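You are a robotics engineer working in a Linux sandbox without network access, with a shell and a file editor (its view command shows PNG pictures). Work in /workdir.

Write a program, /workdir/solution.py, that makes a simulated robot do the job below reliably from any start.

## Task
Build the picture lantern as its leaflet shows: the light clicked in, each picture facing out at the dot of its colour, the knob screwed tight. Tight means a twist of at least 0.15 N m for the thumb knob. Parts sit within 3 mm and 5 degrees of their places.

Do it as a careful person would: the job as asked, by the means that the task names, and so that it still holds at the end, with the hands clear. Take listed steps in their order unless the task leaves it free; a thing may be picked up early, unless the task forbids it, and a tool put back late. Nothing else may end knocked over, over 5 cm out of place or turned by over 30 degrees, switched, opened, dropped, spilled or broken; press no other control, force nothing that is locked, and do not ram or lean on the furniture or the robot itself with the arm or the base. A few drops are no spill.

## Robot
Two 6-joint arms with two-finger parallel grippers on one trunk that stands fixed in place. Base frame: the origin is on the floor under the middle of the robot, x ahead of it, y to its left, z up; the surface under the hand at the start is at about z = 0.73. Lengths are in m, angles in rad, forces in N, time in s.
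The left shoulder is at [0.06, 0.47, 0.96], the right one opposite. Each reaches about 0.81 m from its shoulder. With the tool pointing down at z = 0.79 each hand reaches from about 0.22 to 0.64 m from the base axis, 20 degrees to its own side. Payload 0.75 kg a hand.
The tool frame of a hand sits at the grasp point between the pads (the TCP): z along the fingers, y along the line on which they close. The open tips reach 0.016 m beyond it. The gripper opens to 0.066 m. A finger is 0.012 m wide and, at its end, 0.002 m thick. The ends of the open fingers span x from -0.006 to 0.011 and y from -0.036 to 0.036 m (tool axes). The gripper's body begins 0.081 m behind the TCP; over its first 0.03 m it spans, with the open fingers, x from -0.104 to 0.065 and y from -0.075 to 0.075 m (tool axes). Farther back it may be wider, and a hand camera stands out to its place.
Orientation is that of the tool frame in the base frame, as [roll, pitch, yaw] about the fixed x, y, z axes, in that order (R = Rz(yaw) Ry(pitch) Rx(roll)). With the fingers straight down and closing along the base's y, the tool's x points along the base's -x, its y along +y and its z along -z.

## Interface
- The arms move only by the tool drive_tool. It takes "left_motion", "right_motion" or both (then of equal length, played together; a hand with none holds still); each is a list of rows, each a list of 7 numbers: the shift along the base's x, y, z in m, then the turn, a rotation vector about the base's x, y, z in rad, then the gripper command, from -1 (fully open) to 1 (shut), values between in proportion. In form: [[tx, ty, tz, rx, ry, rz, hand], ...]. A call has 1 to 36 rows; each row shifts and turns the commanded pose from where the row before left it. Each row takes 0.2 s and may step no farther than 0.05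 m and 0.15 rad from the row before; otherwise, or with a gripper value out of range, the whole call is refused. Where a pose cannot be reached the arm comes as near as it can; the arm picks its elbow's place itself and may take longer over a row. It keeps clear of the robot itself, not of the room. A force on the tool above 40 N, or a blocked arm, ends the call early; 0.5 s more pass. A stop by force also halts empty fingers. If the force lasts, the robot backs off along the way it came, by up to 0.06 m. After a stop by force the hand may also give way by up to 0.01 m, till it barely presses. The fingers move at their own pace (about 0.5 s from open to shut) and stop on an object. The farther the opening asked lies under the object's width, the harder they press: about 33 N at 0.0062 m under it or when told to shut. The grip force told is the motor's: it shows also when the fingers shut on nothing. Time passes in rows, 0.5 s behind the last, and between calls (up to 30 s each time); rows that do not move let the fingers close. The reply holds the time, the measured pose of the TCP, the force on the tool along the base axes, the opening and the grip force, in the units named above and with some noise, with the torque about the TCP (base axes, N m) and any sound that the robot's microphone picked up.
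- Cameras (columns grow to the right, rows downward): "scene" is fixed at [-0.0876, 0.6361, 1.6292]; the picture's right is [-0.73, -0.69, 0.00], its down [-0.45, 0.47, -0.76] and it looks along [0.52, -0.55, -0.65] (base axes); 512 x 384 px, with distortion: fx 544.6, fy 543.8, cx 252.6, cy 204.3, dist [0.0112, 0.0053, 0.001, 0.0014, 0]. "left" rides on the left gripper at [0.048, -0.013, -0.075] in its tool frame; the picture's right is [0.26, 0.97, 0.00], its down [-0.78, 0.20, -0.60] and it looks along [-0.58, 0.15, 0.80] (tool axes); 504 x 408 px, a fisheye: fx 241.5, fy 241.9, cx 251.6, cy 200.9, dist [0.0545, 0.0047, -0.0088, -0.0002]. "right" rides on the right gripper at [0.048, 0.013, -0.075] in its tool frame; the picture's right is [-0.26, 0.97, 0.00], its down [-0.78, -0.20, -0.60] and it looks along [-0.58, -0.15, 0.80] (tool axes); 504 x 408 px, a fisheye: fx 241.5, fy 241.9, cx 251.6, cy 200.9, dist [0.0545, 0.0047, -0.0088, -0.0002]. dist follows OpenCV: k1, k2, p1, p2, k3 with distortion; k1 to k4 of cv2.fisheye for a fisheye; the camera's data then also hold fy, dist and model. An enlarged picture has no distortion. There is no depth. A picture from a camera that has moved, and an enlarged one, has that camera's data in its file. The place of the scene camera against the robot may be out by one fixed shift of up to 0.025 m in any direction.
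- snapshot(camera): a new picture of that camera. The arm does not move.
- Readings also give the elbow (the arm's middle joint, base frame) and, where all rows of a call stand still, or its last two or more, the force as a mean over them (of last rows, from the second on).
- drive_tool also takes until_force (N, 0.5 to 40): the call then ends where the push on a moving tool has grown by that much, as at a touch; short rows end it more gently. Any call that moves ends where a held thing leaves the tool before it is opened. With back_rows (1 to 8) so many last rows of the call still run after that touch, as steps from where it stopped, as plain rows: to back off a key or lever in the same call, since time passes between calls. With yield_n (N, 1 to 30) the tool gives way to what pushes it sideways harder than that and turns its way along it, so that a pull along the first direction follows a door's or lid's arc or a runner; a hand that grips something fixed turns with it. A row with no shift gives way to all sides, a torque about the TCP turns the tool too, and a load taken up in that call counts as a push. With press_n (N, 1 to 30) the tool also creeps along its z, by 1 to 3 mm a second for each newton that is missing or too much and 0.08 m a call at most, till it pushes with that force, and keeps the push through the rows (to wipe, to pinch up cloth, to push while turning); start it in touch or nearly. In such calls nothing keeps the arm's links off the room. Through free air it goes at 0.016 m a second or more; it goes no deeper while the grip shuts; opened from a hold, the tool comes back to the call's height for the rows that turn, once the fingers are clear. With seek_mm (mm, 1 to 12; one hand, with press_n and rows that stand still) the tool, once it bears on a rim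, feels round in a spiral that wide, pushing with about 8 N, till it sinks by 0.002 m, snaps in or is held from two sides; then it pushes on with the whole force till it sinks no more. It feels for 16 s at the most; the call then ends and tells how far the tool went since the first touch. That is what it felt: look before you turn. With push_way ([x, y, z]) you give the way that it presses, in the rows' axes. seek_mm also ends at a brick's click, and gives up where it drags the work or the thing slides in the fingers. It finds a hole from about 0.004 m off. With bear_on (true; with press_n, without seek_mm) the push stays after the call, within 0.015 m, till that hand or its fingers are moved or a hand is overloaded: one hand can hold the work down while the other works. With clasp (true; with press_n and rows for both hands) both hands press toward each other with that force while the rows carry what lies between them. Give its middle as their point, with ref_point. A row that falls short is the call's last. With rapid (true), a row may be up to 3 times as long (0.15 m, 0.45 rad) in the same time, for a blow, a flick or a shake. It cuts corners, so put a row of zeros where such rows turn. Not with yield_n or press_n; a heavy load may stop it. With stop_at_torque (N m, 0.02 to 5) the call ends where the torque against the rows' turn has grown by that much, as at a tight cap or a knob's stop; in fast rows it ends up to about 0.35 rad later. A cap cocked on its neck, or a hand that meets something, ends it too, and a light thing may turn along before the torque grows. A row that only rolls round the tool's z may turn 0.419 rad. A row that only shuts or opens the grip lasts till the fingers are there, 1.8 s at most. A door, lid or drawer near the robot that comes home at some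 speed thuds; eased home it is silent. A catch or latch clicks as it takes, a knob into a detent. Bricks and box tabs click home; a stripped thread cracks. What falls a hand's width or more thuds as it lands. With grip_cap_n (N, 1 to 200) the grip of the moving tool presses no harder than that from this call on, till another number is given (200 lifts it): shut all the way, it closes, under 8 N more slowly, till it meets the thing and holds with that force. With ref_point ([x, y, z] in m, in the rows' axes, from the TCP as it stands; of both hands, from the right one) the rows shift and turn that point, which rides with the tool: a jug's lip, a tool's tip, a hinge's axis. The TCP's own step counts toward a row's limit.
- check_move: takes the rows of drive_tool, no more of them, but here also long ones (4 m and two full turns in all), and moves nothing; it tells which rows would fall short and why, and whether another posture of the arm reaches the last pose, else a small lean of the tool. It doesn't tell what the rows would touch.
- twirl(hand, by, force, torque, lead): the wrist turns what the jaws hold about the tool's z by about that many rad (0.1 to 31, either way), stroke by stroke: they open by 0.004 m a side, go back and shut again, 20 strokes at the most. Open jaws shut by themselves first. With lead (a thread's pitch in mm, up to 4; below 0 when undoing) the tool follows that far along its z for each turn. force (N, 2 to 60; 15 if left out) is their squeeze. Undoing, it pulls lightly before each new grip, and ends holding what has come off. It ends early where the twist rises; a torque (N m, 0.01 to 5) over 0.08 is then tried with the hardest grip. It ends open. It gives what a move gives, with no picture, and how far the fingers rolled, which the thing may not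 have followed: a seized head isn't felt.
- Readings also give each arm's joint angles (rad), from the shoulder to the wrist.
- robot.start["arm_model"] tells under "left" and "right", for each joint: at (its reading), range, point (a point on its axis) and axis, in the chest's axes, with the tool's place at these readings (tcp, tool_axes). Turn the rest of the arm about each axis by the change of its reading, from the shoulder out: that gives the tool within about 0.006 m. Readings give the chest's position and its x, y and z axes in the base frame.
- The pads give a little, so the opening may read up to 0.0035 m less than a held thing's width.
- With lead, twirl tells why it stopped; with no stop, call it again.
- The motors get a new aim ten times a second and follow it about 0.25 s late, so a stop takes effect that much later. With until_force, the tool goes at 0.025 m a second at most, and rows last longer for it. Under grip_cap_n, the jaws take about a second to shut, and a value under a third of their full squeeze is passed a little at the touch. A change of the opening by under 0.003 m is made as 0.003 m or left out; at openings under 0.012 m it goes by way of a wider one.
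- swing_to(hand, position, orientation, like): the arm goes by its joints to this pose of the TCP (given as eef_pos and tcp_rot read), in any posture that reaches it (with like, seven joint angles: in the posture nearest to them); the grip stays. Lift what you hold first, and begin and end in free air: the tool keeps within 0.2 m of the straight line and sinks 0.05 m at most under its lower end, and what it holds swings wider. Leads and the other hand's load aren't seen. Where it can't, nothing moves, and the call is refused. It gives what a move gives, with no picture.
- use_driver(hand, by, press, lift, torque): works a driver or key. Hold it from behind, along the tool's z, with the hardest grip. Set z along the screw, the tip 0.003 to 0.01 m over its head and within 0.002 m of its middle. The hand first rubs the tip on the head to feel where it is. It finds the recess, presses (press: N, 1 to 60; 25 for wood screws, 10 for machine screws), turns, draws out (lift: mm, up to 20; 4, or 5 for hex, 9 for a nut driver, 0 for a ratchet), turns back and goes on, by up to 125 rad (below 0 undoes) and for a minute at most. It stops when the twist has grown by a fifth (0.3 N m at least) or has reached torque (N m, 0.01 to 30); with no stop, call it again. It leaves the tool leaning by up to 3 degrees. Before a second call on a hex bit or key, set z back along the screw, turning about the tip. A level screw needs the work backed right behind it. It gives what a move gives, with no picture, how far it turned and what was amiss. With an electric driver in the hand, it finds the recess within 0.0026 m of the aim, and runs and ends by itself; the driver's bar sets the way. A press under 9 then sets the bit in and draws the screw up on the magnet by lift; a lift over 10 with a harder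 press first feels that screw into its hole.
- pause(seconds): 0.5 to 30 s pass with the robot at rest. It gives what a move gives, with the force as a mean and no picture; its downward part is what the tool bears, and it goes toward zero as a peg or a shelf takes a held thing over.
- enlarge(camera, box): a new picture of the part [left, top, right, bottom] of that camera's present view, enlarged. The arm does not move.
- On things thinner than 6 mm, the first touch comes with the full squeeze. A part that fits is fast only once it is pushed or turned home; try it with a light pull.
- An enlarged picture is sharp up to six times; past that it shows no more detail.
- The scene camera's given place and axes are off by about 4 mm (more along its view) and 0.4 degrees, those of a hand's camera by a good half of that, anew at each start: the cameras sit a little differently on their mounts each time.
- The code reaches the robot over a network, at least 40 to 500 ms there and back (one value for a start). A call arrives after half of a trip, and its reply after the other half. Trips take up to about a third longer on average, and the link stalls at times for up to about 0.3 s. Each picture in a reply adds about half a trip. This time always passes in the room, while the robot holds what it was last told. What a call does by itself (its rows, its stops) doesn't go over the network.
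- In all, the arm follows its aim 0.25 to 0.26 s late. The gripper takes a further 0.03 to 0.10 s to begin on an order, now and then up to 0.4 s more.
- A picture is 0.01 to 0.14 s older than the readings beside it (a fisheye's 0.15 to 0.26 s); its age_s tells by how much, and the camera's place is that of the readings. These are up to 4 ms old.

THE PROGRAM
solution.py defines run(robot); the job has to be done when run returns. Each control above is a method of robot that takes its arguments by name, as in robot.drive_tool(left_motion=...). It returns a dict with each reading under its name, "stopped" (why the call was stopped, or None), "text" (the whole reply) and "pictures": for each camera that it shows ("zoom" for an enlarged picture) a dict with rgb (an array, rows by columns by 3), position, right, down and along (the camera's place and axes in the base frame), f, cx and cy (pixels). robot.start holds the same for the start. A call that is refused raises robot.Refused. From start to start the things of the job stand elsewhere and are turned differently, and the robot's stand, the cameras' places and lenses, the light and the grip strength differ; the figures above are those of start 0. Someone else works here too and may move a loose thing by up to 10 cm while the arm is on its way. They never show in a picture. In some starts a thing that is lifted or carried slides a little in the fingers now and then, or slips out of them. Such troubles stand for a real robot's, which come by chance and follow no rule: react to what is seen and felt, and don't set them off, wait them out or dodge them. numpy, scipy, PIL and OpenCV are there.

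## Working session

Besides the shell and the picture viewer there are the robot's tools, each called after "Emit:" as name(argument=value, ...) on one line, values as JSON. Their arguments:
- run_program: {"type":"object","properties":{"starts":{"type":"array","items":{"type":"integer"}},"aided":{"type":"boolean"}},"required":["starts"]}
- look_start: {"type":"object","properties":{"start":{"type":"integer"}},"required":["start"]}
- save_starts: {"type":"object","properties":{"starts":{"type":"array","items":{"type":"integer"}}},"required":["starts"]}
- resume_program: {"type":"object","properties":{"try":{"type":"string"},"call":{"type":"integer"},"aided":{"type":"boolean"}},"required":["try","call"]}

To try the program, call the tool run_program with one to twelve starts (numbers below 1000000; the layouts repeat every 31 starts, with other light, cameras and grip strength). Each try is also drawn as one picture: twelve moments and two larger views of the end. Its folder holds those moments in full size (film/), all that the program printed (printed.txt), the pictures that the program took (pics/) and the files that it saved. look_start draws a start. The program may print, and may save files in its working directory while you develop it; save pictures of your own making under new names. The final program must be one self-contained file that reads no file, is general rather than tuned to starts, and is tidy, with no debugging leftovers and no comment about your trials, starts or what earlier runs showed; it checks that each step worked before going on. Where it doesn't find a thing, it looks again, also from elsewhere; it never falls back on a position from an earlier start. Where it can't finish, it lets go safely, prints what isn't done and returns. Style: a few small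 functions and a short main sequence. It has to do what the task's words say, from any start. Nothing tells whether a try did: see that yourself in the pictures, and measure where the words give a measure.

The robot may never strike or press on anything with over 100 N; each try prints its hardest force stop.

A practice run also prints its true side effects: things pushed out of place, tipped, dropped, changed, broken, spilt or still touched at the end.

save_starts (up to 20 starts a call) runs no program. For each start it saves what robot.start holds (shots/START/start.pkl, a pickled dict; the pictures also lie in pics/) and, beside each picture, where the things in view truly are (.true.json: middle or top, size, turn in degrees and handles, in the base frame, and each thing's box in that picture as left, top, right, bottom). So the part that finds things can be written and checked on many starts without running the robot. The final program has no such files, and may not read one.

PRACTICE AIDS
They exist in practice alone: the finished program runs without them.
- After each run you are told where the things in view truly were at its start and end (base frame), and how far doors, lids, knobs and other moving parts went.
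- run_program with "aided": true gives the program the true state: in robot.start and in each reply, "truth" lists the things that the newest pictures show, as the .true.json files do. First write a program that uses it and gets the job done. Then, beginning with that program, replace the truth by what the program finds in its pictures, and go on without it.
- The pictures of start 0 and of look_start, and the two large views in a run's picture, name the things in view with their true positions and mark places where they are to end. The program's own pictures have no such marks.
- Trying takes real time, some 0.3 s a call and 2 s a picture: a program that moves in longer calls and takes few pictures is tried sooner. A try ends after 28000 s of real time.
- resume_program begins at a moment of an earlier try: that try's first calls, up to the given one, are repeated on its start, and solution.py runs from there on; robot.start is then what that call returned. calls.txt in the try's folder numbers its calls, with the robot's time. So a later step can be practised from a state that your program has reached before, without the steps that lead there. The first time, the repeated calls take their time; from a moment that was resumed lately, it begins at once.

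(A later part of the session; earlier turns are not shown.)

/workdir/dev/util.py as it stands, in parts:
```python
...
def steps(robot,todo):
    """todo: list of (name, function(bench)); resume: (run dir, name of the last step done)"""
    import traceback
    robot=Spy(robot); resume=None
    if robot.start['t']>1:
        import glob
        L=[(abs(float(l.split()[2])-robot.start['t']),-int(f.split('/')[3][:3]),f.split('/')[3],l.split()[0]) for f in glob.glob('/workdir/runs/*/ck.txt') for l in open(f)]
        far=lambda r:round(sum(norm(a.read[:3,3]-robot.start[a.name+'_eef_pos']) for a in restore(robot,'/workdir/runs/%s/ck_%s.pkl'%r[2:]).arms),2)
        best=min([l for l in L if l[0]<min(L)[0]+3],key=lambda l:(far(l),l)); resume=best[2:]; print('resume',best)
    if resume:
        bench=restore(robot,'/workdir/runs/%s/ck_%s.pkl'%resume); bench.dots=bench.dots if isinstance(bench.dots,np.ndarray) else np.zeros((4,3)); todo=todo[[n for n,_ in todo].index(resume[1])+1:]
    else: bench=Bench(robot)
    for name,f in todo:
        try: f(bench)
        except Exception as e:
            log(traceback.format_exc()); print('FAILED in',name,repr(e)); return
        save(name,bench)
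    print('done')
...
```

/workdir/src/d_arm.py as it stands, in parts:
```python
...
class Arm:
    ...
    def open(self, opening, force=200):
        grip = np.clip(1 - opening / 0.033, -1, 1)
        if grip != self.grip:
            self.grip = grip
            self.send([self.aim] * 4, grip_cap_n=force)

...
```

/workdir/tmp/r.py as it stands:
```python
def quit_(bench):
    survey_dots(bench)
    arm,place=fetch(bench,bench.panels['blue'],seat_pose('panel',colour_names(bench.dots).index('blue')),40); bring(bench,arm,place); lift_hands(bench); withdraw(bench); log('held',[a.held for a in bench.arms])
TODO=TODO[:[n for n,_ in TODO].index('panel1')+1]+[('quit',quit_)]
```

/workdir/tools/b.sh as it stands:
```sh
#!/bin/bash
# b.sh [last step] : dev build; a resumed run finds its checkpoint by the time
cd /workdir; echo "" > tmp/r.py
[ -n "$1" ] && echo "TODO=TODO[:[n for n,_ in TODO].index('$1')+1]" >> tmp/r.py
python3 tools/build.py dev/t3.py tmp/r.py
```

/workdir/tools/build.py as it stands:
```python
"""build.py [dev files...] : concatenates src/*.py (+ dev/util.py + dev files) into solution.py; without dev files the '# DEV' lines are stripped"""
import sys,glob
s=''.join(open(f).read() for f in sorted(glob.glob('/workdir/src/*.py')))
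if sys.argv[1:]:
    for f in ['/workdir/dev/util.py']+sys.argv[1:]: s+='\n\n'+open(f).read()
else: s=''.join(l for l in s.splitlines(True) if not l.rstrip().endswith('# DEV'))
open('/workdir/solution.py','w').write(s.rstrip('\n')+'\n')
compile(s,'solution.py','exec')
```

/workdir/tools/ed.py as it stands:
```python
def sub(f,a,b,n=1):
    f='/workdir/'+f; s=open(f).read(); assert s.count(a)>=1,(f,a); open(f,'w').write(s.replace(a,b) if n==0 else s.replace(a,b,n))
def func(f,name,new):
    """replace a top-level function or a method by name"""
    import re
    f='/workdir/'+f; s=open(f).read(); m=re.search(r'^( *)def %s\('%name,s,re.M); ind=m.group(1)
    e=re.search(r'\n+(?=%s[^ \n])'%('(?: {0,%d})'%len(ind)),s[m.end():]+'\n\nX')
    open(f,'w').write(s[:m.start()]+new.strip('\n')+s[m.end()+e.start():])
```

Emit:
resume_program(try="052_start71", call=460)

```text
start 71: the program crashed; ended at 718 s after 0 calls; force stops 0; side effects: none; picture: runs/053_start71/film.png
truly, at the start (base frame, m): lantern base middle [0.567, -0.052, 0.743], turned 91.0 degrees; corner post middle [0.49, 0.275, 0.79], turned -90.0 degrees; corner post middle [0.49, 0.215, 0.79], turned -90.0 degrees; corner post middle [0.49, 0.155, 0.79], turned -90.0 degrees; corner post middle [0.49, 0.095, 0.79], turned -90.0 degrees; blue picture panel middle [0.633, 0.245, 0.779], turned -90.0 degrees; orange picture panel middle [0.56, 0.245, 0.779], turned -90.0 degrees; green picture panel middle [0.56, 0.125, 0.779], turned -90.0 degrees; purple picture panel middle [0.633, 0.125, 0.779], turned -90.0 degrees; light globe middle [0.421, -0.265, 0.751], turned 49.0 degrees; ceiling plate middle [0.617, -0.275, 0.772], turned 145.0 degrees; lantern roof middle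 [0.653, -0.473, 0.764], turned 9.0 degrees; light module middle [0.494, -0.453, 0.752], turned -178.0 degrees; thumb knob middle [0.448, -0.106, 0.739], turned -26.0 degrees; lantern roof board middle [0.561, -0.361, 0.738], turned -88.0 degrees
truly, at the end (base frame, m): lantern base middle [0.31, 0.015, 0.743], turned 86.0 degrees; corner post middle [0.353, -0.033, 0.799], turned 177.0 degrees; corner post middle [0.261, -0.028, 0.799], turned 176.0 degrees; corner post middle [0.267, 0.064, 0.799], turned 176.0 degrees; corner post middle [0.358, 0.058, 0.799], turned 176.0 degrees; blue picture panel middle [0.589, 0.368, 0.779], turned -99.0 degrees; orange picture panel middle [0.517, 0.379, 0.779], turned -99.0 degrees; green picture panel middle [0.499, 0.261, 0.779], turned -99.0 degrees; purple picture panel middle [0.57, 0.25, 0.779], turned -99.0 degrees; light globe middle [0.31, 0.016, 0.791], turned 75.0 degrees; ceiling plate middle [0.617, -0.275, 0.772], turned 145.0 degrees; lantern roof middle [0.653, -0.473, 0.764], turned 9.0 degrees; light module middle [0.31, 0.015, 0.76], turned -130.0 degrees; thumb knob middle [0.269, -0.216, 0.739], turned -22.0 degrees; lantern roof board middle [0.561, -0.361, 0.738], turned -88.0 degrees; lantern wall board middle [0.508, 0.321, 0.738], turned -99.0 degrees
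Traceback (most recent call last):
  File "solution.py", line 1982, in run
    def run(robot): steps(robot,TODO[:-1]+[('spoil',spoil),('knob2',need(fit_knob))]*SPOIL+TODO[-1:])
                    ~~~~~^^^^^^^^^^^^^^^^^^^^^^^^^^^^^^^^^^^^^^^^^^^^^^^^^^^^^^^^^^^^^^^^^^^^^^^^^^^^
  File "solution.py", line 1958, in steps
    best=min([l for l in L if l[0]<min(L)[0]+3],key=lambda l:(far(l),l)); resume=best[2:]; print('resume',best)
  File "solution.py", line 1958, in <lambda>
    best=min([l for l in L if l[0]<min(L)[0]+3],key=lambda l:(far(l),l)); resume=best[2:]; print('resume',best)
                                                              ~~~^^^
  File "solution.py", line 1957, in <lambda>
    far=lambda r:round(sum(norm(a.read[:3,3]-robot.start[a.name+'_eef_pos']) for a in restore(robot,'/workdir/runs/%s/ck_%s.pkl'%r[2:]).arms),2)
                                                                                      ~~~~~~~^^^^^^^^^^^^^^^^^^^^^^^^^^^^^^^^^^^^^^^^^^
  File "solution.py", line 1949, in restore
    u=_U(open(f,'rb')); u.robot=robot; _N[0],bench=u.load(); return bench
         ~~~~^^^^^^^^
FileNotFoundError: [Errno 2] No such file or directory: '/workdir/runs/045_start50/ck_post2.pkl'
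```

```bash
cd /workdir; python3 - <<'EOF'
import sys; sys.path.insert(0,'tools')
from ed import sub
sub('dev/util.py',"for l in open(f)]","for l in open(f) if os.path.exists(f[:-4]+'_'+l.split()[0]+'.pkl')]")
EOF
python3 tools/build.py dev/t3.py tmp/r.py
```

```text
(no output)
```

Emit:
resume_program(try="052_start71", call=460)

```text
start 71: the program ran to its end; ended at 1016 s after 216 calls; force stops 0; side effects: none; picture: runs/054_start71/film.png
truly, at the start (base frame, m): lantern base middle [0.567, -0.052, 0.743], turned 91.0 degrees; corner post middle [0.49, 0.275, 0.79], turned -90.0 degrees; corner post middle [0.49, 0.215, 0.79], turned -90.0 degrees; corner post middle [0.49, 0.155, 0.79], turned -90.0 degrees; corner post middle [0.49, 0.095, 0.79], turned -90.0 degrees; blue picture panel middle [0.633, 0.245, 0.779], turned -90.0 degrees; orange picture panel middle [0.56, 0.245, 0.779], turned -90.0 degrees; green picture panel middle [0.56, 0.125, 0.779], turned -90.0 degrees; purple picture panel middle [0.633, 0.125, 0.779], turned -90.0 degrees; light globe middle [0.421, -0.265, 0.751], turned 49.0 degrees; ceiling plate middle [0.617, -0.275, 0.772], turned 145.0 degrees; lantern roof middle [0.653, -0.473, 0.764], turned 9.0 degrees; light module middle [0.494, -0.453, 0.752], turned -178.0 degrees; thumb knob middle [0.448, -0.106, 0.739], turned -26.0 degrees; lantern roof board middle [0.561, -0.361, 0.738], turned -88.0 degrees
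truly, at the end (base frame, m): lantern base middle [0.31, 0.015, 0.743], turned 86.0 degrees; corner post middle [0.353, -0.034, 0.799], turned 176.0 degrees; corner post middle [0.261, -0.028, 0.799], turned 176.0 degrees; corner post middle [0.267, 0.064, 0.799], turned 176.0 degrees; corner post middle [0.358, 0.058, 0.799], turned 176.0 degrees; blue picture panel middle [0.341, 0.261, 0.731], turned 83.0 degrees; orange picture panel middle [0.517, 0.379, 0.779], turned -99.0 degrees; green picture panel middle [0.264, 0.018, 0.8], turned -94.0 degrees; purple picture panel middle [0.307, -0.031, 0.8], turned -3.0 degrees; light globe middle [0.31, 0.016, 0.791], turned 75.0 degrees; ceiling plate middle [0.617, -0.275, 0.772], turned 145.0 degrees; lantern roof middle [0.653, -0.473, 0.764], turned 9.0 degrees; light module middle [0.31, 0.015, 0.76], turned -130.0 degrees; thumb knob middle [0.269, -0.216, 0.739], turned -22.0 degrees; lantern wall board middle [0.508, 0.321, 0.738], turned -99.0 degrees; lantern roof board middle [0.561, -0.361, 0.738], turned -88.0 degrees
resume (0.3000000000000682, -52, '052_start71', 'post3')
done
```

```bash
cd /workdir; grep -E "dots|held|put|RETRY|MAKE" runs/054_start71/log.txt | cut -c1-200
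```

```text
467 731s dots ('blue', 'orange', 'green', 'purple') [ 0.    0.    0.    0.36  0.44  0.11 -0.38  0.37  0.26  0.3  -0.51 -0.45]
535 820s dots ('blue', 'orange', 'green', 'purple') [ 0.    0.    0.    0.72  0.88  0.25 -0.76  0.74  0.57  0.3  -0.51 -0.45]
635 938s dots ('blue', 'orange', 'green', 'purple') [ 0.    0.    0.    1.07  1.32  0.39 -1.23  1.2   0.47  0.3  -0.51 -0.45]
668 996s put [  0.12   0.69  -0.95   2.08  -2.4  -15.64]
676 1016s held [None, None]
```

```bash
cd /workdir; bash tools/b.sh; df -h /workdir | tail -1; rm -rf runs/03[89]_* runs/04[0-7]_*; df -h /workdir | tail -1
```

```text
/dev/vda        252G   23G   59G  28% /
/dev/vda        252G   11G   71G  13% /
```

Emit:
run_program(starts=[68,72,76,94,95,96,97,98,100,101,102,104])

```text
start 68: the program ran to its end; ended at 1815 s after 1285 calls; force stops 0; side effects: none; picture: runs/055_start68/film.png
truly, at the start (base frame, m): lantern base middle [0.49, 0.024, 0.743], turned -64.0 degrees; corner post middle [0.49, 0.375, 0.79], turned -90.0 degrees; corner post middle [0.49, 0.315, 0.79], turned -90.0 degrees; corner post middle [0.49, 0.255, 0.79], turned -90.0 degrees; corner post middle [0.49, 0.195, 0.79], turned -90.0 degrees; blue picture panel middle [0.633, 0.345, 0.779], turned -90.0 degrees; green picture panel middle [0.56, 0.225, 0.779], turned -90.0 degrees; purple picture panel middle [0.633, 0.225, 0.779], turned -90.0 degrees; light globe middle [0.423, -0.257, 0.751], turned -148.0 degrees; ceiling plate middle [0.618, -0.174, 0.772], turned -107.0 degrees; lantern roof middle [0.643, -0.406, 0.761], turned -97.0 degrees; light module middle [0.49, -0.335, 0.752], turned 180.0 degrees; thumb knob middle [0.429, -0.172, 0.739], turned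 7.0 degrees; lantern roof board middle [0.56, -0.245, 0.738], turned -90.0 degrees
truly, at the end (base frame, m): lantern base middle [0.293, 0.032, 0.743], turned -63.0 degrees; corner post middle [0.355, 0.012, 0.799], turned -153.0 degrees; corner post middle [0.273, -0.03, 0.799], turned -153.0 degrees; corner post middle [0.231, 0.052, 0.799], turned -153.0 degrees; corner post middle [0.313, 0.094, 0.799], turned -153.0 degrees; blue picture panel middle [0.252, 0.011, 0.8], turned -64.0 degrees; orange picture panel middle [0.313, -0.009, 0.8], turned 27.0 degrees; green picture panel middle [0.334, 0.052, 0.8], turned 117.0 degrees; purple picture panel middle [0.272, 0.073, 0.8], turned -153.0 degrees; light globe middle [0.293, 0.032, 0.791], turned -116.0 degrees; ceiling plate middle [0.293, 0.032, 0.871], turned -153.0 degrees; lantern roof middle [0.293, 0.032, 0.871], turned -66.0 degrees; light module middle [0.293, 0.032, 0.76], turned -119.0 degrees; thumb knob middle [0.293, 0.032, 0.897], turned 71.0 degrees; lantern wall board middle [0.543, 0.306, 0.738], turned -98.0 degrees; lantern roof board middle [0.56, -0.245, 0.738], turned -90.0 degrees
done

start 72: the program ran to its end; ended at 2182 s after 1200 calls; force stops 0; side effects: none; picture: runs/055_start72/film.png
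truly, at the start (base frame, m): lantern base middle [0.593, 0.096, 0.743], turned -97.0 degrees; corner post middle [0.54, 0.425, 0.79], turned -90.0 degrees; corner post middle [0.54, 0.365, 0.79], turned -90.0 degrees; corner post middle [0.54, 0.305, 0.79], turned -90.0 degrees; corner post middle [0.54, 0.245, 0.79], turned -90.0 degrees; blue picture panel middle [0.683, 0.395, 0.779], turned -90.0 degrees; orange picture panel middle [0.61, 0.395, 0.779], turned -90.0 degrees; green picture panel middle [0.61, 0.275, 0.779], turned -90.0 degrees; purple picture panel middle [0.683, 0.275, 0.779], turned -90.0 degrees; light globe middle [0.553, -0.192, 0.768], turned 101.0 degrees; ceiling plate middle [0.65, -0.12, 0.772], turned -90.0 degrees; lantern roof middle [0.73, -0.309, 0.762], turned 17.0 degrees; light module middle [0.517, -0.362, 0.747], turned -55.0 degrees; thumb knob middle [0.52, -0.129, 0.756], turned -88.0 degrees; lantern roof board middle [0.61, -0.195, 0.738], turned -90.0 degrees; lantern wall board middle [0.61, 0.335, 0.738], turned -90.0 degrees
truly, at the end (base frame, m): lantern base middle [0.294, 0.033, 0.743], turned -97.0 degrees; corner post middle [0.345, 0.073, 0.799], turned 173.0 degrees; corner post middle [0.333, -0.018, 0.799], turned 173.0 degrees; corner post middle [0.242, -0.006, 0.799], turned 173.0 degrees; corner post middle [0.254, 0.085, 0.799], turned 173.0 degrees; blue picture panel middle [0.248, 0.04, 0.8], turned -98.0 degrees; orange picture panel middle [0.287, -0.012, 0.8], turned -8.0 degrees; green picture panel middle [0.339, 0.027, 0.8], turned 82.0 degrees; purple picture panel middle [0.3, 0.079, 0.8], turned 172.0 degrees; light globe middle [0.294, 0.034, 0.791], turned 145.0 degrees; ceiling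 plate middle [0.294, 0.033, 0.871], turned -98.0 degrees; lantern roof middle [0.294, 0.033, 0.871], turned -10.0 degrees; light module middle [0.294, 0.034, 0.761], turned 3.0 degrees; thumb knob middle [0.294, 0.033, 0.897], turned 159.0 degrees; lantern wall board middle [0.587, 0.338, 0.738], turned -87.0 degrees; yellow t-shirt middle [0.484, -0.678, 0.768], its own corners (two of the hem, then the upper outer ends) [[0.468, -0.698, 0.735], [0.477, -0.647, 0.736], [0.448, -0.594, 0.735], [0.535, -0.724, 0.735]], the middle of its top edge [0.48, -0.652, 0.804], 18% lying open
done

start 76: the program ran to its end; ended at 2585 s after 1493 calls; force stops 0; side effects: none; picture: runs/055_start76/film.png
truly, at the start (base frame, m): lantern base middle [0.598, 0.037, 0.743], turned 159.0 degrees; corner post middle [0.49, 0.375, 0.79], turned -90.0 degrees; corner post middle [0.49, 0.315, 0.79], turned -90.0 degrees; corner post middle [0.49, 0.255, 0.79], turned -90.0 degrees; corner post middle [0.49, 0.195, 0.79], turned -90.0 degrees; blue picture panel middle [0.633, 0.345, 0.779], turned -90.0 degrees; orange picture panel middle [0.56, 0.345, 0.779], turned -90.0 degrees; green picture panel middle [0.56, 0.225, 0.779], turned -90.0 degrees; purple picture panel middle [0.633, 0.225, 0.779], turned -90.0 degrees; light globe middle [0.439, -0.037, 0.751], turned -116.0 degrees; ceiling plate middle [0.626, -0.167, 0.772], turned -6.0 degrees; lantern roof middle [0.638, -0.376, 0.764], turned 8.0 degrees; light module middle [0.511, -0.415, 0.747], turned 82.0 degrees; thumb knob middle [0.41, -0.119, 0.739], turned -89.0 degrees; lantern roof board middle [0.561, -0.233, 0.738], turned -92.0 degrees
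truly, at the end (base frame, m): lantern base middle [0.297, 0.031, 0.743], turned 163.0 degrees; corner post middle [0.355, 0.061, 0.799], turned -107.0 degrees; corner post middle [0.327, -0.027, 0.799], turned 163.0 degrees; corner post middle [0.239, 0.001, 0.799], turned 163.0 degrees; corner post middle [0.267, 0.089, 0.799], turned -107.0 degrees; blue picture panel middle [0.311, 0.075, 0.8], turned 162.0 degrees; orange picture panel middle [0.253, 0.045, 0.8], turned -108.0 degrees; green picture panel middle [0.283, -0.013, 0.8], turned -18.0 degrees; purple picture panel middle [0.341, 0.017, 0.8], turned 72.0 degrees; light globe middle [0.297, 0.032, 0.791], turned -159.0 degrees; ceiling plate middle [0.297, 0.031, 0.871], turned 72.0 degrees; lantern roof middle [0.297, 0.031, 0.871], turned 70.0 degrees; light module middle [0.297, 0.031, 0.761], turned 131.0 degrees; thumb knob middle [0.297, 0.031, 0.897], turned 25.0 degrees; lantern wall board middle [0.546, 0.303, 0.738], turned -97.0 degrees; lantern roof board middle [0.561, -0.233, 0.738], turned -92.0 degrees
trouble: the left arm can't get there
done

start 94: the program ran to its end; ended at 2505 s after 1318 calls; force stops 0; side effects: none; picture: runs/055_start94/film.png
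truly, at the start (base frame, m): lantern base middle [0.571, 0.11, 0.743], turned -93.0 degrees; corner post middle [0.49, 0.425, 0.79], turned -90.0 degrees; corner post middle [0.49, 0.365, 0.79], turned -90.0 degrees; corner post middle [0.49, 0.305, 0.79], turned -90.0 degrees; corner post middle [0.49, 0.245, 0.79], turned -90.0 degrees; blue picture panel middle [0.633, 0.395, 0.779], turned -90.0 degrees; orange picture panel middle [0.56, 0.395, 0.779], turned -90.0 degrees; green picture panel middle [0.56, 0.275, 0.779], turned -90.0 degrees; purple picture panel middle [0.633, 0.275, 0.779], turned -90.0 degrees; light globe middle [0.416, -0.163, 0.751], turned 178.0 degrees; ceiling plate middle [0.602, -0.134, 0.772], turned -90.0 degrees; lantern roof middle [0.653, -0.344, 0.764], turned -56.0 degrees; light module middle [0.493, -0.3, 0.752], turned -180.0 degrees; thumb knob middle [0.457, 0.048, 0.739], turned 165.0 degrees; lantern roof board middle [0.562, -0.21, 0.738], turned -90.0 degrees
truly, at the end (base frame, m): lantern base middle [0.3, 0.032, 0.743], turned -92.0 degrees; corner post middle [0.343, -0.016, 0.799], turned 178.0 degrees; corner post middle [0.252, -0.011, 0.799], turned 178.0 degrees; corner post middle [0.256, 0.08, 0.799], turned 178.0 degrees; blue picture panel middle [0.254, 0.034, 0.8], turned -93.0 degrees; orange picture panel middle [0.297, -0.013, 0.8], turned -3.0 degrees; green picture panel middle [0.346, 0.03, 0.8], turned 87.0 degrees; purple picture panel middle [0.302, 0.078, 0.8], turned 177.0 degrees; light globe middle [0.299, 0.032, 0.791], turned -158.0 degrees; ceiling plate middle [0.3, 0.033, 0.871], turned -2.0 degrees; lantern roof middle [0.3, 0.033, 0.871], turned -5.0 degrees; light module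 middle [0.3, 0.032, 0.761], turned -128.0 degrees; thumb knob middle [0.3, 0.033, 0.897], turned 18.0 degrees; lantern wall board middle [0.539, 0.339, 0.738], turned -89.0 degrees; yellow t-shirt middle [0.434, -0.678, 0.768], its own corners (two of the hem, then the upper outer ends) [[0.418, -0.698, 0.735], [0.427, -0.647, 0.736], [0.398, -0.594, 0.735], [0.485, -0.724, 0.735]], the middle of its top edge [0.43, -0.652, 0.804], 18% lying open; press basket middle [0.43, -0.67, 0.757], turned -90.0 degrees
done

start 95: the program ran to its end; ended at 2128 s after 1306 calls; force stops 0; side effects: none; picture: runs/055_start95/film.png
truly, at the start (base frame, m): lantern base middle [0.504, 0.027, 0.743], turned 151.0 degrees; corner post middle [0.49, 0.375, 0.79], turned -90.0 degrees; corner post middle [0.49, 0.315, 0.79], turned -90.0 degrees; corner post middle [0.49, 0.255, 0.79], turned -90.0 degrees; corner post middle [0.49, 0.195, 0.79], turned -90.0 degrees; blue picture panel middle [0.633, 0.345, 0.779], turned -90.0 degrees; orange picture panel middle [0.56, 0.345, 0.779], turned -90.0 degrees; green picture panel middle [0.56, 0.225, 0.779], turned -90.0 degrees; purple picture panel middle [0.633, 0.225, 0.779], turned -90.0 degrees; light globe middle [0.429, -0.156, 0.751], turned -13.0 degrees; ceiling plate middle [0.6, -0.17, 0.772], turned -90.0 degrees; lantern roof middle [0.678, -0.329, 0.763], turned -54.0 degrees; light module middle [0.489, -0.414, 0.747], turned -72.0 degrees; thumb knob middle [0.432, -0.236, 0.739], turned -173.0 degrees; lantern roof board middle [0.56, -0.245, 0.738], turned -90.0 degrees; lantern wall board middle [0.56, 0.285, 0.738], turned -90.0 degrees
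truly, at the end (base frame, m): lantern base middle [0.295, 0.028, 0.743], turned 153.0 degrees; corner post middle [0.357, 0.047, 0.799], turned -117.0 degrees; corner post middle [0.314, -0.035, 0.799], turned -117.0 degrees; corner post middle [0.232, 0.008, 0.799], turned -117.0 degrees; corner post middle [0.275, 0.09, 0.799], turned -117.0 degrees; blue picture panel middle [0.317, 0.068, 0.8], turned 152.0 degrees; orange picture panel middle [0.254, 0.049, 0.8], turned -118.0 degrees; green picture panel middle [0.274, -0.013, 0.8], turned -28.0 degrees; purple picture panel middle [0.335, 0.006, 0.8], turned 62.0 degrees; light globe middle [0.295, 0.027, 0.791], turned 9.0 degrees; ceiling plate middle [0.295, 0.028, 0.871], turned -28.0 degrees; lantern roof middle [0.295, 0.028, 0.871], turned -30.0 degrees; light module middle [0.295, 0.027, 0.761], turned -14.0 degrees; thumb knob middle [0.295, 0.028, 0.897], turned -69.0 degrees; lantern wall board middle [0.547, 0.304, 0.738], turned -96.0 degrees; lantern roof board middle [0.56, -0.246, 0.738], turned -90.0 degrees
trouble: stopped in row 4 (right hand): the held thing left the tool; the commanded pose is now the measured one
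done

start 96: the program ran to its end; ended at 2098 s after 1158 calls; force stops 0; side effects: none; picture: runs/055_start96/film.png
truly, at the start (base frame, m): lantern base middle [0.598, 0.068, 0.743], turned -23.0 degrees; corner post middle [0.49, 0.425, 0.79], turned -90.0 degrees; corner post middle [0.49, 0.365, 0.79], turned -90.0 degrees; corner post middle [0.49, 0.305, 0.79], turned -90.0 degrees; corner post middle [0.49, 0.245, 0.79], turned -90.0 degrees; blue picture panel middle [0.632, 0.395, 0.779], turned -90.0 degrees; orange picture panel middle [0.56, 0.395, 0.779], turned -90.0 degrees; green picture panel middle [0.56, 0.275, 0.779], turned -90.0 degrees; purple picture panel middle [0.632, 0.275, 0.779], turned -90.0 degrees; light globe middle [0.464, -0.182, 0.768], turned -175.0 degrees; ceiling plate middle [0.6, -0.12, 0.772], turned -90.0 degrees; lantern roof middle [0.661, -0.288, 0.764], turned 103.0 degrees; light module middle [0.49, -0.285, 0.752], turned 180.0 degrees; thumb knob middle [0.433, -0.083, 0.739], turned -28.0 degrees; lantern wall board middle [0.56, 0.335, 0.738], turned -90.0 degrees; lantern roof board middle [0.56, -0.195, 0.738], turned -90.0 degrees
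truly, at the end (base frame, m): lantern base middle [0.286, 0.029, 0.743], turned -23.0 degrees; corner post middle [0.347, 0.053, 0.799], turned -113.0 degrees; corner post middle [0.31, -0.032, 0.799], turned -113.0 degrees; corner post middle [0.226, 0.005, 0.799], turned 157.0 degrees; corner post middle [0.262, 0.09, 0.799], turned -113.0 degrees; blue picture panel middle [0.268, -0.013, 0.8], turned -24.0 degrees; orange picture panel middle [0.328, 0.01, 0.8], turned 66.0 degrees; green picture panel middle [0.305, 0.071, 0.8], turned 156.0 degrees; purple picture panel middle [0.244, 0.047, 0.8], turned -114.0 degrees; light globe middle [0.287, 0.029, 0.791], turned -144.0 degrees; ceiling plate middle [0.286, 0.029, 0.871], turned -24.0 degrees; lantern roof middle [0.286, 0.029, 0.871], turned 154.0 degrees; light module middle [0.286, 0.029, 0.761], turned -145.0 degrees; thumb knob middle [0.286, 0.029, 0.897], turned 35.0 degrees; lantern wall board middle [0.54, 0.338, 0.738], turned -89.0 degrees; yellow t-shirt middle [0.434, -0.678, 0.768], its own corners (two of the hem, then the upper outer ends) [[0.419, -0.698, 0.735], [0.427, -0.647, 0.736], [0.398, -0.594, 0.735], [0.485, -0.724, 0.735]], the middle of its top edge [0.43, -0.652, 0.804], 18% lying open
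done

start 97: the program ran to its end; ended at 1876 s after 1294 calls; force stops 0; side effects: none; picture: runs/055_start97/film.png
truly, at the start (base frame, m): lantern base middle [0.52, 0.032, 0.743], turned 4.0 degrees; corner post middle [0.484, 0.368, 0.79], turned -88.0 degrees; corner post middle [0.486, 0.308, 0.79], turned -88.0 degrees; corner post middle [0.489, 0.248, 0.79], turned -88.0 degrees; corner post middle [0.491, 0.188, 0.79], turned -88.0 degrees; blue picture panel middle [0.628, 0.343, 0.779], turned -88.0 degrees; orange picture panel middle [0.555, 0.34, 0.779], turned -88.0 degrees; green picture panel middle [0.56, 0.22, 0.779], turned -88.0 degrees; purple picture panel middle [0.632, 0.223, 0.779], turned -88.0 degrees; light globe middle [0.32, -0.051, 0.75], turned 73.0 degrees; ceiling plate middle [0.595, -0.161, 0.772], turned -89.0 degrees; lantern roof middle [0.646, -0.367, 0.764], turned -104.0 degrees; light module middle [0.449, -0.414, 0.747], turned 171.0 degrees; thumb knob middle [0.494, -0.181, 0.756], turned -123.0 degrees; lantern wall board middle [0.557, 0.28, 0.738], turned -88.0 degrees; lantern roof board middle [0.556, -0.237, 0.738], turned -89.0 degrees
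truly, at the end (base frame, m): lantern base middle [0.29, 0.033, 0.743], turned 5.0 degrees; corner post middle [0.339, -0.008, 0.799], turned -175.0 degrees; corner post middle [0.248, -0.016, 0.799], turned -175.0 degrees; corner post middle [0.24, 0.075, 0.799], turned -175.0 degrees; corner post middle [0.332, 0.083, 0.799], turned -175.0 degrees; blue picture panel middle [0.293, -0.012, 0.8], turned 5.0 degrees; orange picture panel middle [0.335, 0.037, 0.8], turned 94.0 degrees; green picture panel middle [0.286, 0.079, 0.8], turned -176.0 degrees; purple picture panel middle [0.244, 0.029, 0.8], turned -86.0 degrees; light globe middle [0.289, 0.033, 0.791], turned -151.0 degrees; ceiling plate middle [0.289, 0.033, 0.871], turned 4.0 degrees; lantern roof middle [0.29, 0.033, 0.871], turned 6.0 degrees; light module middle [0.29, 0.033, 0.76], turned -127.0 degrees; thumb knob middle [0.289, 0.033, 0.897], turned 126.0 degrees; lantern wall board middle [0.543, 0.302, 0.738], turned -94.0 degrees; lantern roof board middle [0.556, -0.237, 0.738], turned -89.0 degrees
done

start 98: the program ran to its end; ended at 1985 s after 1252 calls; force stops 0; side effects: none; picture: runs/055_start98/film.png
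truly, at the start (base frame, m): lantern base middle [0.551, 0.058, 0.743], turned 81.0 degrees; corner post middle [0.49, 0.375, 0.79], turned -90.0 degrees; corner post middle [0.49, 0.315, 0.79], turned -90.0 degrees; corner post middle [0.49, 0.255, 0.79], turned -90.0 degrees; corner post middle [0.49, 0.195, 0.79], turned -90.0 degrees; blue picture panel middle [0.633, 0.345, 0.779], turned -90.0 degrees; orange picture panel middle [0.56, 0.345, 0.779], turned -90.0 degrees; green picture panel middle [0.56, 0.225, 0.779], turned -90.0 degrees; purple picture panel middle [0.633, 0.225, 0.779], turned -90.0 degrees; light globe middle [0.313, -0.232, 0.75], turned -69.0 degrees; ceiling plate middle [0.6, -0.17, 0.772], turned -90.0 degrees; lantern roof middle [0.605, -0.406, 0.761], turned -78.0 degrees; light module middle [0.49, -0.335, 0.752], turned 180.0 degrees; thumb knob middle [0.422, -0.117, 0.739], turned -47.0 degrees
truly, at the end (base frame, m): lantern base middle [0.292, 0.025, 0.743], turned 81.0 degrees; corner post middle [0.33, -0.028, 0.799], turned 170.0 degrees; corner post middle [0.239, -0.012, 0.799], turned 171.0 degrees; corner post middle [0.254, 0.078, 0.799], turned 171.0 degrees; corner post middle [0.345, 0.063, 0.799], turned 171.0 degrees; blue picture panel middle [0.338, 0.017, 0.8], turned 81.0 degrees; orange picture panel middle [0.3, 0.071, 0.8], turned 171.0 degrees; green picture panel middle [0.247, 0.033, 0.8], turned -99.0 degrees; purple picture panel middle [0.284, -0.02, 0.8], turned -10.0 degrees; light globe middle [0.292, 0.026, 0.791], turned -14.0 degrees; ceiling plate middle [0.292, 0.025, 0.871], turned -9.0 degrees; lantern roof middle [0.292, 0.025, 0.871], turned -12.0 degrees; light module middle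 [0.292, 0.025, 0.76], turned -129.0 degrees; thumb knob middle [0.292, 0.025, 0.897], turned -3.0 degrees; lantern wall board middle [0.545, 0.303, 0.738], turned -95.0 degrees; lantern roof board middle [0.56, -0.245, 0.738], turned -90.0 degrees
done

start 100: the program ran to its end; ended at 2201 s after 1387 calls; force stops 0; side effects: none; picture: runs/055_start100/film.png
truly, at the start (base frame, m): lantern base middle [0.595, 0.115, 0.743], turned -99.0 degrees; corner post middle [0.49, 0.475, 0.79], turned -90.0 degrees; corner post middle [0.49, 0.415, 0.79], turned -90.0 degrees; corner post middle [0.49, 0.355, 0.79], turned -90.0 degrees; corner post middle [0.49, 0.295, 0.79], turned -90.0 degrees; blue picture panel middle [0.633, 0.445, 0.779], turned -90.0 degrees; orange picture panel middle [0.56, 0.445, 0.779], turned -90.0 degrees; green picture panel middle [0.56, 0.325, 0.779], turned -90.0 degrees; purple picture panel middle [0.633, 0.325, 0.779], turned -90.0 degrees; light globe middle [0.439, 0.034, 0.751], turned -63.0 degrees; ceiling plate middle [0.6, -0.07, 0.772], turned -90.0 degrees; lantern roof middle [0.625, -0.298, 0.763], turned -153.0 degrees; light module middle [0.49, -0.235, 0.752], turned 180.0 degrees; thumb knob middle [0.432, -0.076, 0.739], turned -167.0 degrees; lantern roof board middle [0.56, -0.145, 0.738], turned -90.0 degrees; lantern wall board middle [0.56, 0.385, 0.738], turned -90.0 degrees
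truly, at the end (base frame, m): lantern base middle [0.297, 0.033, 0.743], turned -98.0 degrees; corner post middle [0.336, -0.019, 0.799], turned 172.0 degrees; corner post middle [0.245, -0.006, 0.799], turned 172.0 degrees; corner post middle [0.258, 0.085, 0.799], turned 172.0 degrees; blue picture panel middle [0.252, 0.04, 0.8], turned -99.0 degrees; orange picture panel middle [0.29, -0.012, 0.8], turned -8.0 degrees; green picture panel middle [0.343, 0.027, 0.8], turned 81.0 degrees; purple picture panel middle [0.304, 0.078, 0.8], turned 172.0 degrees; light globe middle [0.297, 0.033, 0.791], turned -115.0 degrees; ceiling plate middle [0.297, 0.032, 0.871], turned -8.0 degrees; lantern roof middle [0.297, 0.032, 0.871], turned -99.0 degrees; light module middle [0.297, 0.033, 0.76], turned -138.0 degrees; thumb knob middle [0.297, 0.032, 0.897], turned 16.0 degrees; yellow t-shirt middle [0.434, -0.628, 0.768], its own corners (two of the hem, then the upper outer ends) [[0.418, -0.648, 0.735], [0.427, -0.597, 0.736], [0.398, -0.544, 0.735], [0.485, -0.674, 0.735]], the middle of its top edge [0.43, -0.602, 0.804], 18% lying open; lantern wall board middle [0.537, 0.369, 0.738], turned -82.0 degrees; press basket middle [0.43, -0.62, 0.757], turned -90.0 degrees
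trouble: can't find the light
done

start 101: the program ran to its end; ended at 1975 s after 1297 calls; force stops 0; side effects: none; picture: runs/055_start101/film.png
truly, at the start (base frame, m): lantern base middle [0.534, 0.051, 0.743], turned -19.0 degrees; corner post middle [0.49, 0.375, 0.79], turned -90.0 degrees; corner post middle [0.49, 0.315, 0.79], turned -90.0 degrees; corner post middle [0.49, 0.255, 0.79], turned -90.0 degrees; corner post middle [0.49, 0.195, 0.79], turned -90.0 degrees; blue picture panel middle [0.633, 0.345, 0.779], turned -90.0 degrees; orange picture panel middle [0.56, 0.345, 0.779], turned -90.0 degrees; green picture panel middle [0.56, 0.225, 0.779], turned -90.0 degrees; purple picture panel middle [0.633, 0.225, 0.779], turned -90.0 degrees; light globe middle [0.415, -0.083, 0.751], turned 59.0 degrees; ceiling plate middle [0.561, -0.196, 0.772], turned 87.0 degrees; lantern roof middle [0.662, -0.401, 0.762], turned -30.0 degrees; light module middle [0.49, -0.335, 0.752], turned 180.0 degrees; thumb knob middle [0.434, -0.174, 0.746], turned 79.0 degrees; lantern wall board middle [0.56, 0.285, 0.738], turned -90.0 degrees; lantern roof board middle [0.56, -0.245, 0.738], turned -90.0 degrees
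truly, at the end (base frame, m): lantern base middle [0.294, 0.032, 0.743], turned -18.0 degrees; corner post middle [0.353, 0.06, 0.799], turned -108.0 degrees; corner post middle [0.323, -0.027, 0.799], turned -108.0 degrees; corner post middle [0.236, 0.003, 0.799], turned 162.0 degrees; corner post middle [0.265, 0.09, 0.799], turned -108.0 degrees; blue picture panel middle [0.279, -0.012, 0.8], turned -19.0 degrees; orange picture panel middle [0.338, 0.017, 0.8], turned 71.0 degrees; green picture panel middle [0.31, 0.075, 0.8], turned 161.0 degrees; purple picture panel middle [0.251, 0.047, 0.8], turned -109.0 degrees; light globe middle [0.294, 0.032, 0.791], turned 73.0 degrees; ceiling plate middle [0.294, 0.031, 0.871], turned 161.0 degrees; lantern roof middle [0.294, 0.032, 0.871], turned 69.0 degrees; light module middle [0.294, 0.032, 0.761], turned -125.0 degrees; thumb knob middle [0.294, 0.031, 0.897], turned -14.0 degrees; lantern wall board middle [0.544, 0.306, 0.738], turned -96.0 degrees; lantern roof board middle [0.56, -0.245, 0.738], turned -90.0 degrees
trouble: the plate isn't where it was
trouble: the plate doesn't go in
done

start 102: the program ran to its end; ended at 2431 s after 1301 calls; force stops 0; side effects: none; picture: runs/055_start102/film.png
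truly, at the start (base frame, m): lantern base middle [0.567, -0.052, 0.743], turned 91.0 degrees; corner post middle [0.49, 0.275, 0.79], turned -90.0 degrees; corner post middle [0.49, 0.215, 0.79], turned -90.0 degrees; corner post middle [0.49, 0.155, 0.79], turned -90.0 degrees; corner post middle [0.49, 0.095, 0.79], turned -90.0 degrees; blue picture panel middle [0.632, 0.245, 0.779], turned -90.0 degrees; orange picture panel middle [0.56, 0.245, 0.779], turned -90.0 degrees; green picture panel middle [0.56, 0.125, 0.779], turned -90.0 degrees; purple picture panel middle [0.632, 0.125, 0.779], turned -90.0 degrees; light globe middle [0.421, -0.265, 0.751], turned 49.0 degrees; ceiling plate middle [0.617, -0.275, 0.772], turned 145.0 degrees; lantern roof middle [0.654, -0.473, 0.764], turned 9.0 degrees; light module middle [0.494, -0.453, 0.752], turned -178.0 degrees; thumb knob middle [0.448, -0.106, 0.739], turned -26.0 degrees; lantern roof board middle [0.561, -0.361, 0.738], turned -88.0 degrees; lantern leaflet middle [0.824, -0.071, 0.863], turned -93.0 degrees
truly, at the end (base frame, m): lantern base middle [0.299, 0.02, 0.743], turned 89.0 degrees; corner post middle [0.346, 0.065, 0.799], turned 179.0 degrees; corner post middle [0.344, -0.027, 0.799], turned 180.0 degrees; corner post middle [0.252, -0.025, 0.799], turned 179.0 degrees; corner post middle [0.254, 0.067, 0.799], turned 179.0 degrees; blue picture panel middle [0.345, 0.019, 0.8], turned 88.0 degrees; orange picture panel middle [0.299, 0.066, 0.8], turned 178.0 degrees; green picture panel middle [0.253, 0.02, 0.8], turned -92.0 degrees; purple picture panel middle [0.297, -0.026, 0.8], turned -2.0 degrees; light globe middle [0.299, 0.02, 0.791], turned 84.0 degrees; ceiling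 plate middle [0.299, 0.02, 0.871], turned 178.0 degrees; lantern roof middle [0.299, 0.02, 0.871], turned 87.0 degrees; light module middle [0.299, 0.02, 0.76], turned -124.0 degrees; thumb knob middle [0.299, 0.02, 0.897], turned -12.0 degrees; lantern roof board middle [0.561, -0.361, 0.738], turned -88.0 degrees; lantern wall board middle [0.551, 0.213, 0.738], turned -100.0 degrees
done

start 104: the program ran to its end; ended at 1840 s after 1213 calls; force stops 1, the hardest at 52 N; side effects: none; picture: runs/055_start104/film.png
truly, at the start (base frame, m): lantern base middle [0.603, 0.12, 0.743], turned 166.0 degrees; corner post middle [0.49, 0.475, 0.79], turned -90.0 degrees; corner post middle [0.49, 0.415, 0.79], turned -90.0 degrees; corner post middle [0.49, 0.355, 0.79], turned -90.0 degrees; corner post middle [0.49, 0.295, 0.79], turned -90.0 degrees; blue picture panel middle [0.633, 0.445, 0.779], turned -90.0 degrees; orange picture panel middle [0.56, 0.445, 0.779], turned -90.0 degrees; green picture panel middle [0.56, 0.325, 0.779], turned -90.0 degrees; purple picture panel middle [0.633, 0.325, 0.779], turned -90.0 degrees; light globe middle [0.474, -0.149, 0.768], turned -101.0 degrees; ceiling plate middle [0.605, -0.066, 0.772], turned -91.0 degrees; lantern roof middle [0.65, -0.227, 0.764], turned -120.0 degrees; light module middle [0.497, -0.314, 0.747], turned -68.0 degrees; thumb knob middle [0.423, -0.096, 0.739], turned 156.0 degrees; lantern wall board middle [0.56, 0.385, 0.738], turned -90.0 degrees; lantern roof board middle [0.564, -0.14, 0.738], turned -91.0 degrees
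truly, at the end (base frame, m): lantern base middle [0.292, 0.031, 0.743], turned 168.0 degrees; corner post middle [0.347, 0.066, 0.799], turned -102.0 degrees; corner post middle [0.327, -0.024, 0.799], turned 168.0 degrees; corner post middle [0.237, -0.004, 0.799], turned 168.0 degrees; corner post middle [0.257, 0.086, 0.799], turned 168.0 degrees; blue picture panel middle [0.302, 0.076, 0.8], turned 167.0 degrees; orange picture panel middle [0.247, 0.041, 0.8], turned -103.0 degrees; green picture panel middle [0.282, -0.014, 0.8], turned -13.0 degrees; purple picture panel middle [0.337, 0.021, 0.8], turned 77.0 degrees; light globe middle [0.292, 0.031, 0.791], turned -75.0 degrees; ceiling plate middle [0.292, 0.031, 0.871], turned -103.0 degrees; lantern roof middle [0.292, 0.031, 0.871], turned -105.0 degrees; light module middle [0.292, 0.031, 0.761], turned -62.0 degrees; thumb knob middle [0.292, 0.031, 0.897], turned -157.0 degrees; yellow t-shirt middle [0.434, -0.628, 0.768], its own corners (two of the hem, then the upper outer ends) [[0.418, -0.648, 0.735], [0.427, -0.597, 0.736], [0.398, -0.544, 0.735], [0.485, -0.674, 0.735]], the middle of its top edge [0.43, -0.602, 0.804], 18% lying open; press basket middle [0.43, -0.62, 0.757], turned -90.0 degrees
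trouble: stopped in row 34 (left hand): the held thing left the tool; the commanded pose is now the measured one
trouble: stopped in row 1 (right hand): the force on the tool passed its limit at 52 N (the readings are from after the stop); the commanded pose is now the measured one
done
```

```bash
cd /workdir; for r in runs/055_*; do echo "== $r"; grep -E "RETRY|STOPPED|MAKE WAY" $r/log.txt | cut -c1-170; grep -E " dots " $r/log.txt | head -1 | cut -c1-200; grep -E " tight " $r/log.txt | tail -1 | cut -c1-220; done
```

```text
== runs/055_start100
227 365s RETRY Failure("can't find the light") 
1337 2133s STOPPED stopped in row 5 (left hand): the held thing left the tool; the commanded pose is now the measured one
343 598s dots ('purple', 'blue', 'orange', 'green') [ 0.24 -0.43 -0.12 -0.33 -0.39 -0.09  0.27  0.42  0.15 -0.42  0.41  0.29]
1374 2180s tight  idle 0.076 [ 0.  0. -2. -3.  2.  8. 13. -6. 14. 17. 17. 22. 27. 35.] [3.35 1.18 2.42]
== runs/055_start101
773 1107s RETRY Failure("the plate isn't where it was") 
936 1405s RETRY Failure("the plate doesn't go in") 
172 328s dots ('green', 'purple', 'blue', 'orange') [-0.37  0.37  0.24  0.26 -0.46 -0.29 -0.36 -0.4  -0.18  0.29  0.4   0.15]
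1284 1956s tight  idle 0.068 [ 0.  0. 16. 20. 22. 15. 19. 21. 29. 28. 32.] [ 0.4  -1.16  5.19]
== runs/055_start102
167 404s dots ('orange', 'green', 'purple', 'blue') [ 0.29  0.37  0.21 -0.44  0.43  0.13  0.29 -0.49 -0.38 -0.34 -0.38 -0.08]
1288 2406s tight  idle 0.044 [ 0.  0. 14. 24. 20. 25. 28. 34.] [0.98 0.45 6.68]
== runs/055_start104
304 527s STOPPED stopped in row 34 (left hand): the held thing left the tool; the commanded pose is now the measured one
304 527s RETRY Failure('stopped in row 34 (left hand): the held thing left the tool; the commanded pose is now the measured one') 
943 1397s STOPPED stopped in row 1 (right hand): the force on the tool passed its limit at 52 N (the readings are from after the stop); the commanded pose is now the meas
943 1397s RETRY Failure('stopped in row 1 (right hand): the force on the tool passed its limit at 52 N (the readings are from after the stop); the commanded pose is now t
128 245s dots ('blue', 'orange', 'green', 'purple') [-0.3  -0.35 -0.19  0.33  0.43 -0.03 -0.44  0.43  0.06  0.28 -0.48 -0.4 ]
1200 1820s tight  idle 0.051 [ 0.  0. -2.  6. -6. -0. 11. 17. 23. 26. 35.] [-0.88  1.89  1.8 ]
== runs/055_start68
120 226s dots ('green', 'purple', 'blue', 'orange') [-0.39  0.39  0.33  0.24 -0.42 -0.11 -0.34 -0.39 -0.06  0.28  0.45  0.23]
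1261 1782s tight  idle 0.074 [ 0.  0.  5. 10. 14. 19. 19. 24. 26. 26. 30.] [ 1.37 -0.99  4.37]
== runs/055_start72
169 364s dots ('purple', 'blue', 'orange', 'green') [ 0.25 -0.43 -0.14 -0.34 -0.4  -0.13  0.36  0.5   0.14 -0.44  0.43  0.26]
1187 2158s tight  idle 0.048 [ 0.  0. 15. 16. 12. 21. 14. 23. 21. 19. 26. 24. 26. 27. 30.] [-0.31  2.31  6.66]
== runs/055_start76
211 429s RETRY OutOfReach("the left arm can't get there") 
259 532s dots ('blue', 'orange', 'green', 'purple') [-0.26 -0.34  0.01  0.28  0.39  0.2  -0.41  0.41  0.27  0.27 -0.45 -0.16]
1480 2563s tight  idle 0.04 [ 0.  0. 20. 14. 20. 23. 26. 19. 26. 24. 30. 39.] [ 0.08 -0.15  5.2 ]
== runs/055_start94
188 441s dots ('green', 'purple', 'blue', 'orange') [-0.41  0.41  0.37  0.24 -0.41 -0.04 -0.32 -0.38 -0.01  0.22  0.42  0.25]
1292 2458s tight  idle 0.073 [ 0.  0. -2.  1. 11.  7.  8. 13. 13. 22. 25. 29. 32.] [ 1.94 -0.67  4.85]
== runs/055_start95
850 1373s STOPPED stopped in row 4 (right hand): the held thing left the tool; the commanded pose is now the measured one
850 1373s RETRY Failure('stopped in row 4 (right hand): the held thing left the tool; the commanded pose is now the measured one') 
121 269s dots ('blue', 'orange', 'green', 'purple') [-0.29 -0.36 -0.05  0.37  0.44  0.13 -0.43  0.43  0.2   0.28 -0.48 -0.24]
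1293 2106s tight  idle 0.063 [ 0.  0.  1. 12. 12. 15. 15. 14. 13. 15.  5.  7. 21. 27. 39.] [1.09 1.7  2.76]
== runs/055_start96
138 310s dots ('green', 'purple', 'blue', 'orange') [-0.36  0.37  0.4   0.25 -0.44 -0.13 -0.35 -0.39  0.01  0.17  0.38  0.31]
1145 2073s tight  idle 0.058 [ 0.  0. 15. 17. 19. 20. 25. 26. 30.] [ 0.69 -0.99  6.51]
== runs/055_start97
185 346s dots ('orange', 'green', 'purple', 'blue') [ 0.19  0.39  0.32 -0.37  0.36  0.4   0.28 -0.47 -0.16 -0.37 -0.39  0.01]
1281 1856s tight  idle 0.033 [ 0.  0. 10. 19. 18. 28. 24. 27. 28. 33.] [ 1.87 -1.94  4.57]
== runs/055_start98
137 286s dots ('blue', 'orange', 'green', 'purple') [-0.34 -0.39 -0.05  0.26  0.37  0.23 -0.4   0.4   0.23  0.31 -0.5  -0.26]
1227 1948s tight  idle 0.064 [ 0.  0. 11. 17. 21. 22. 22. 23. 21. 16.  7. 14.] [2.06 1.19 1.21]
```

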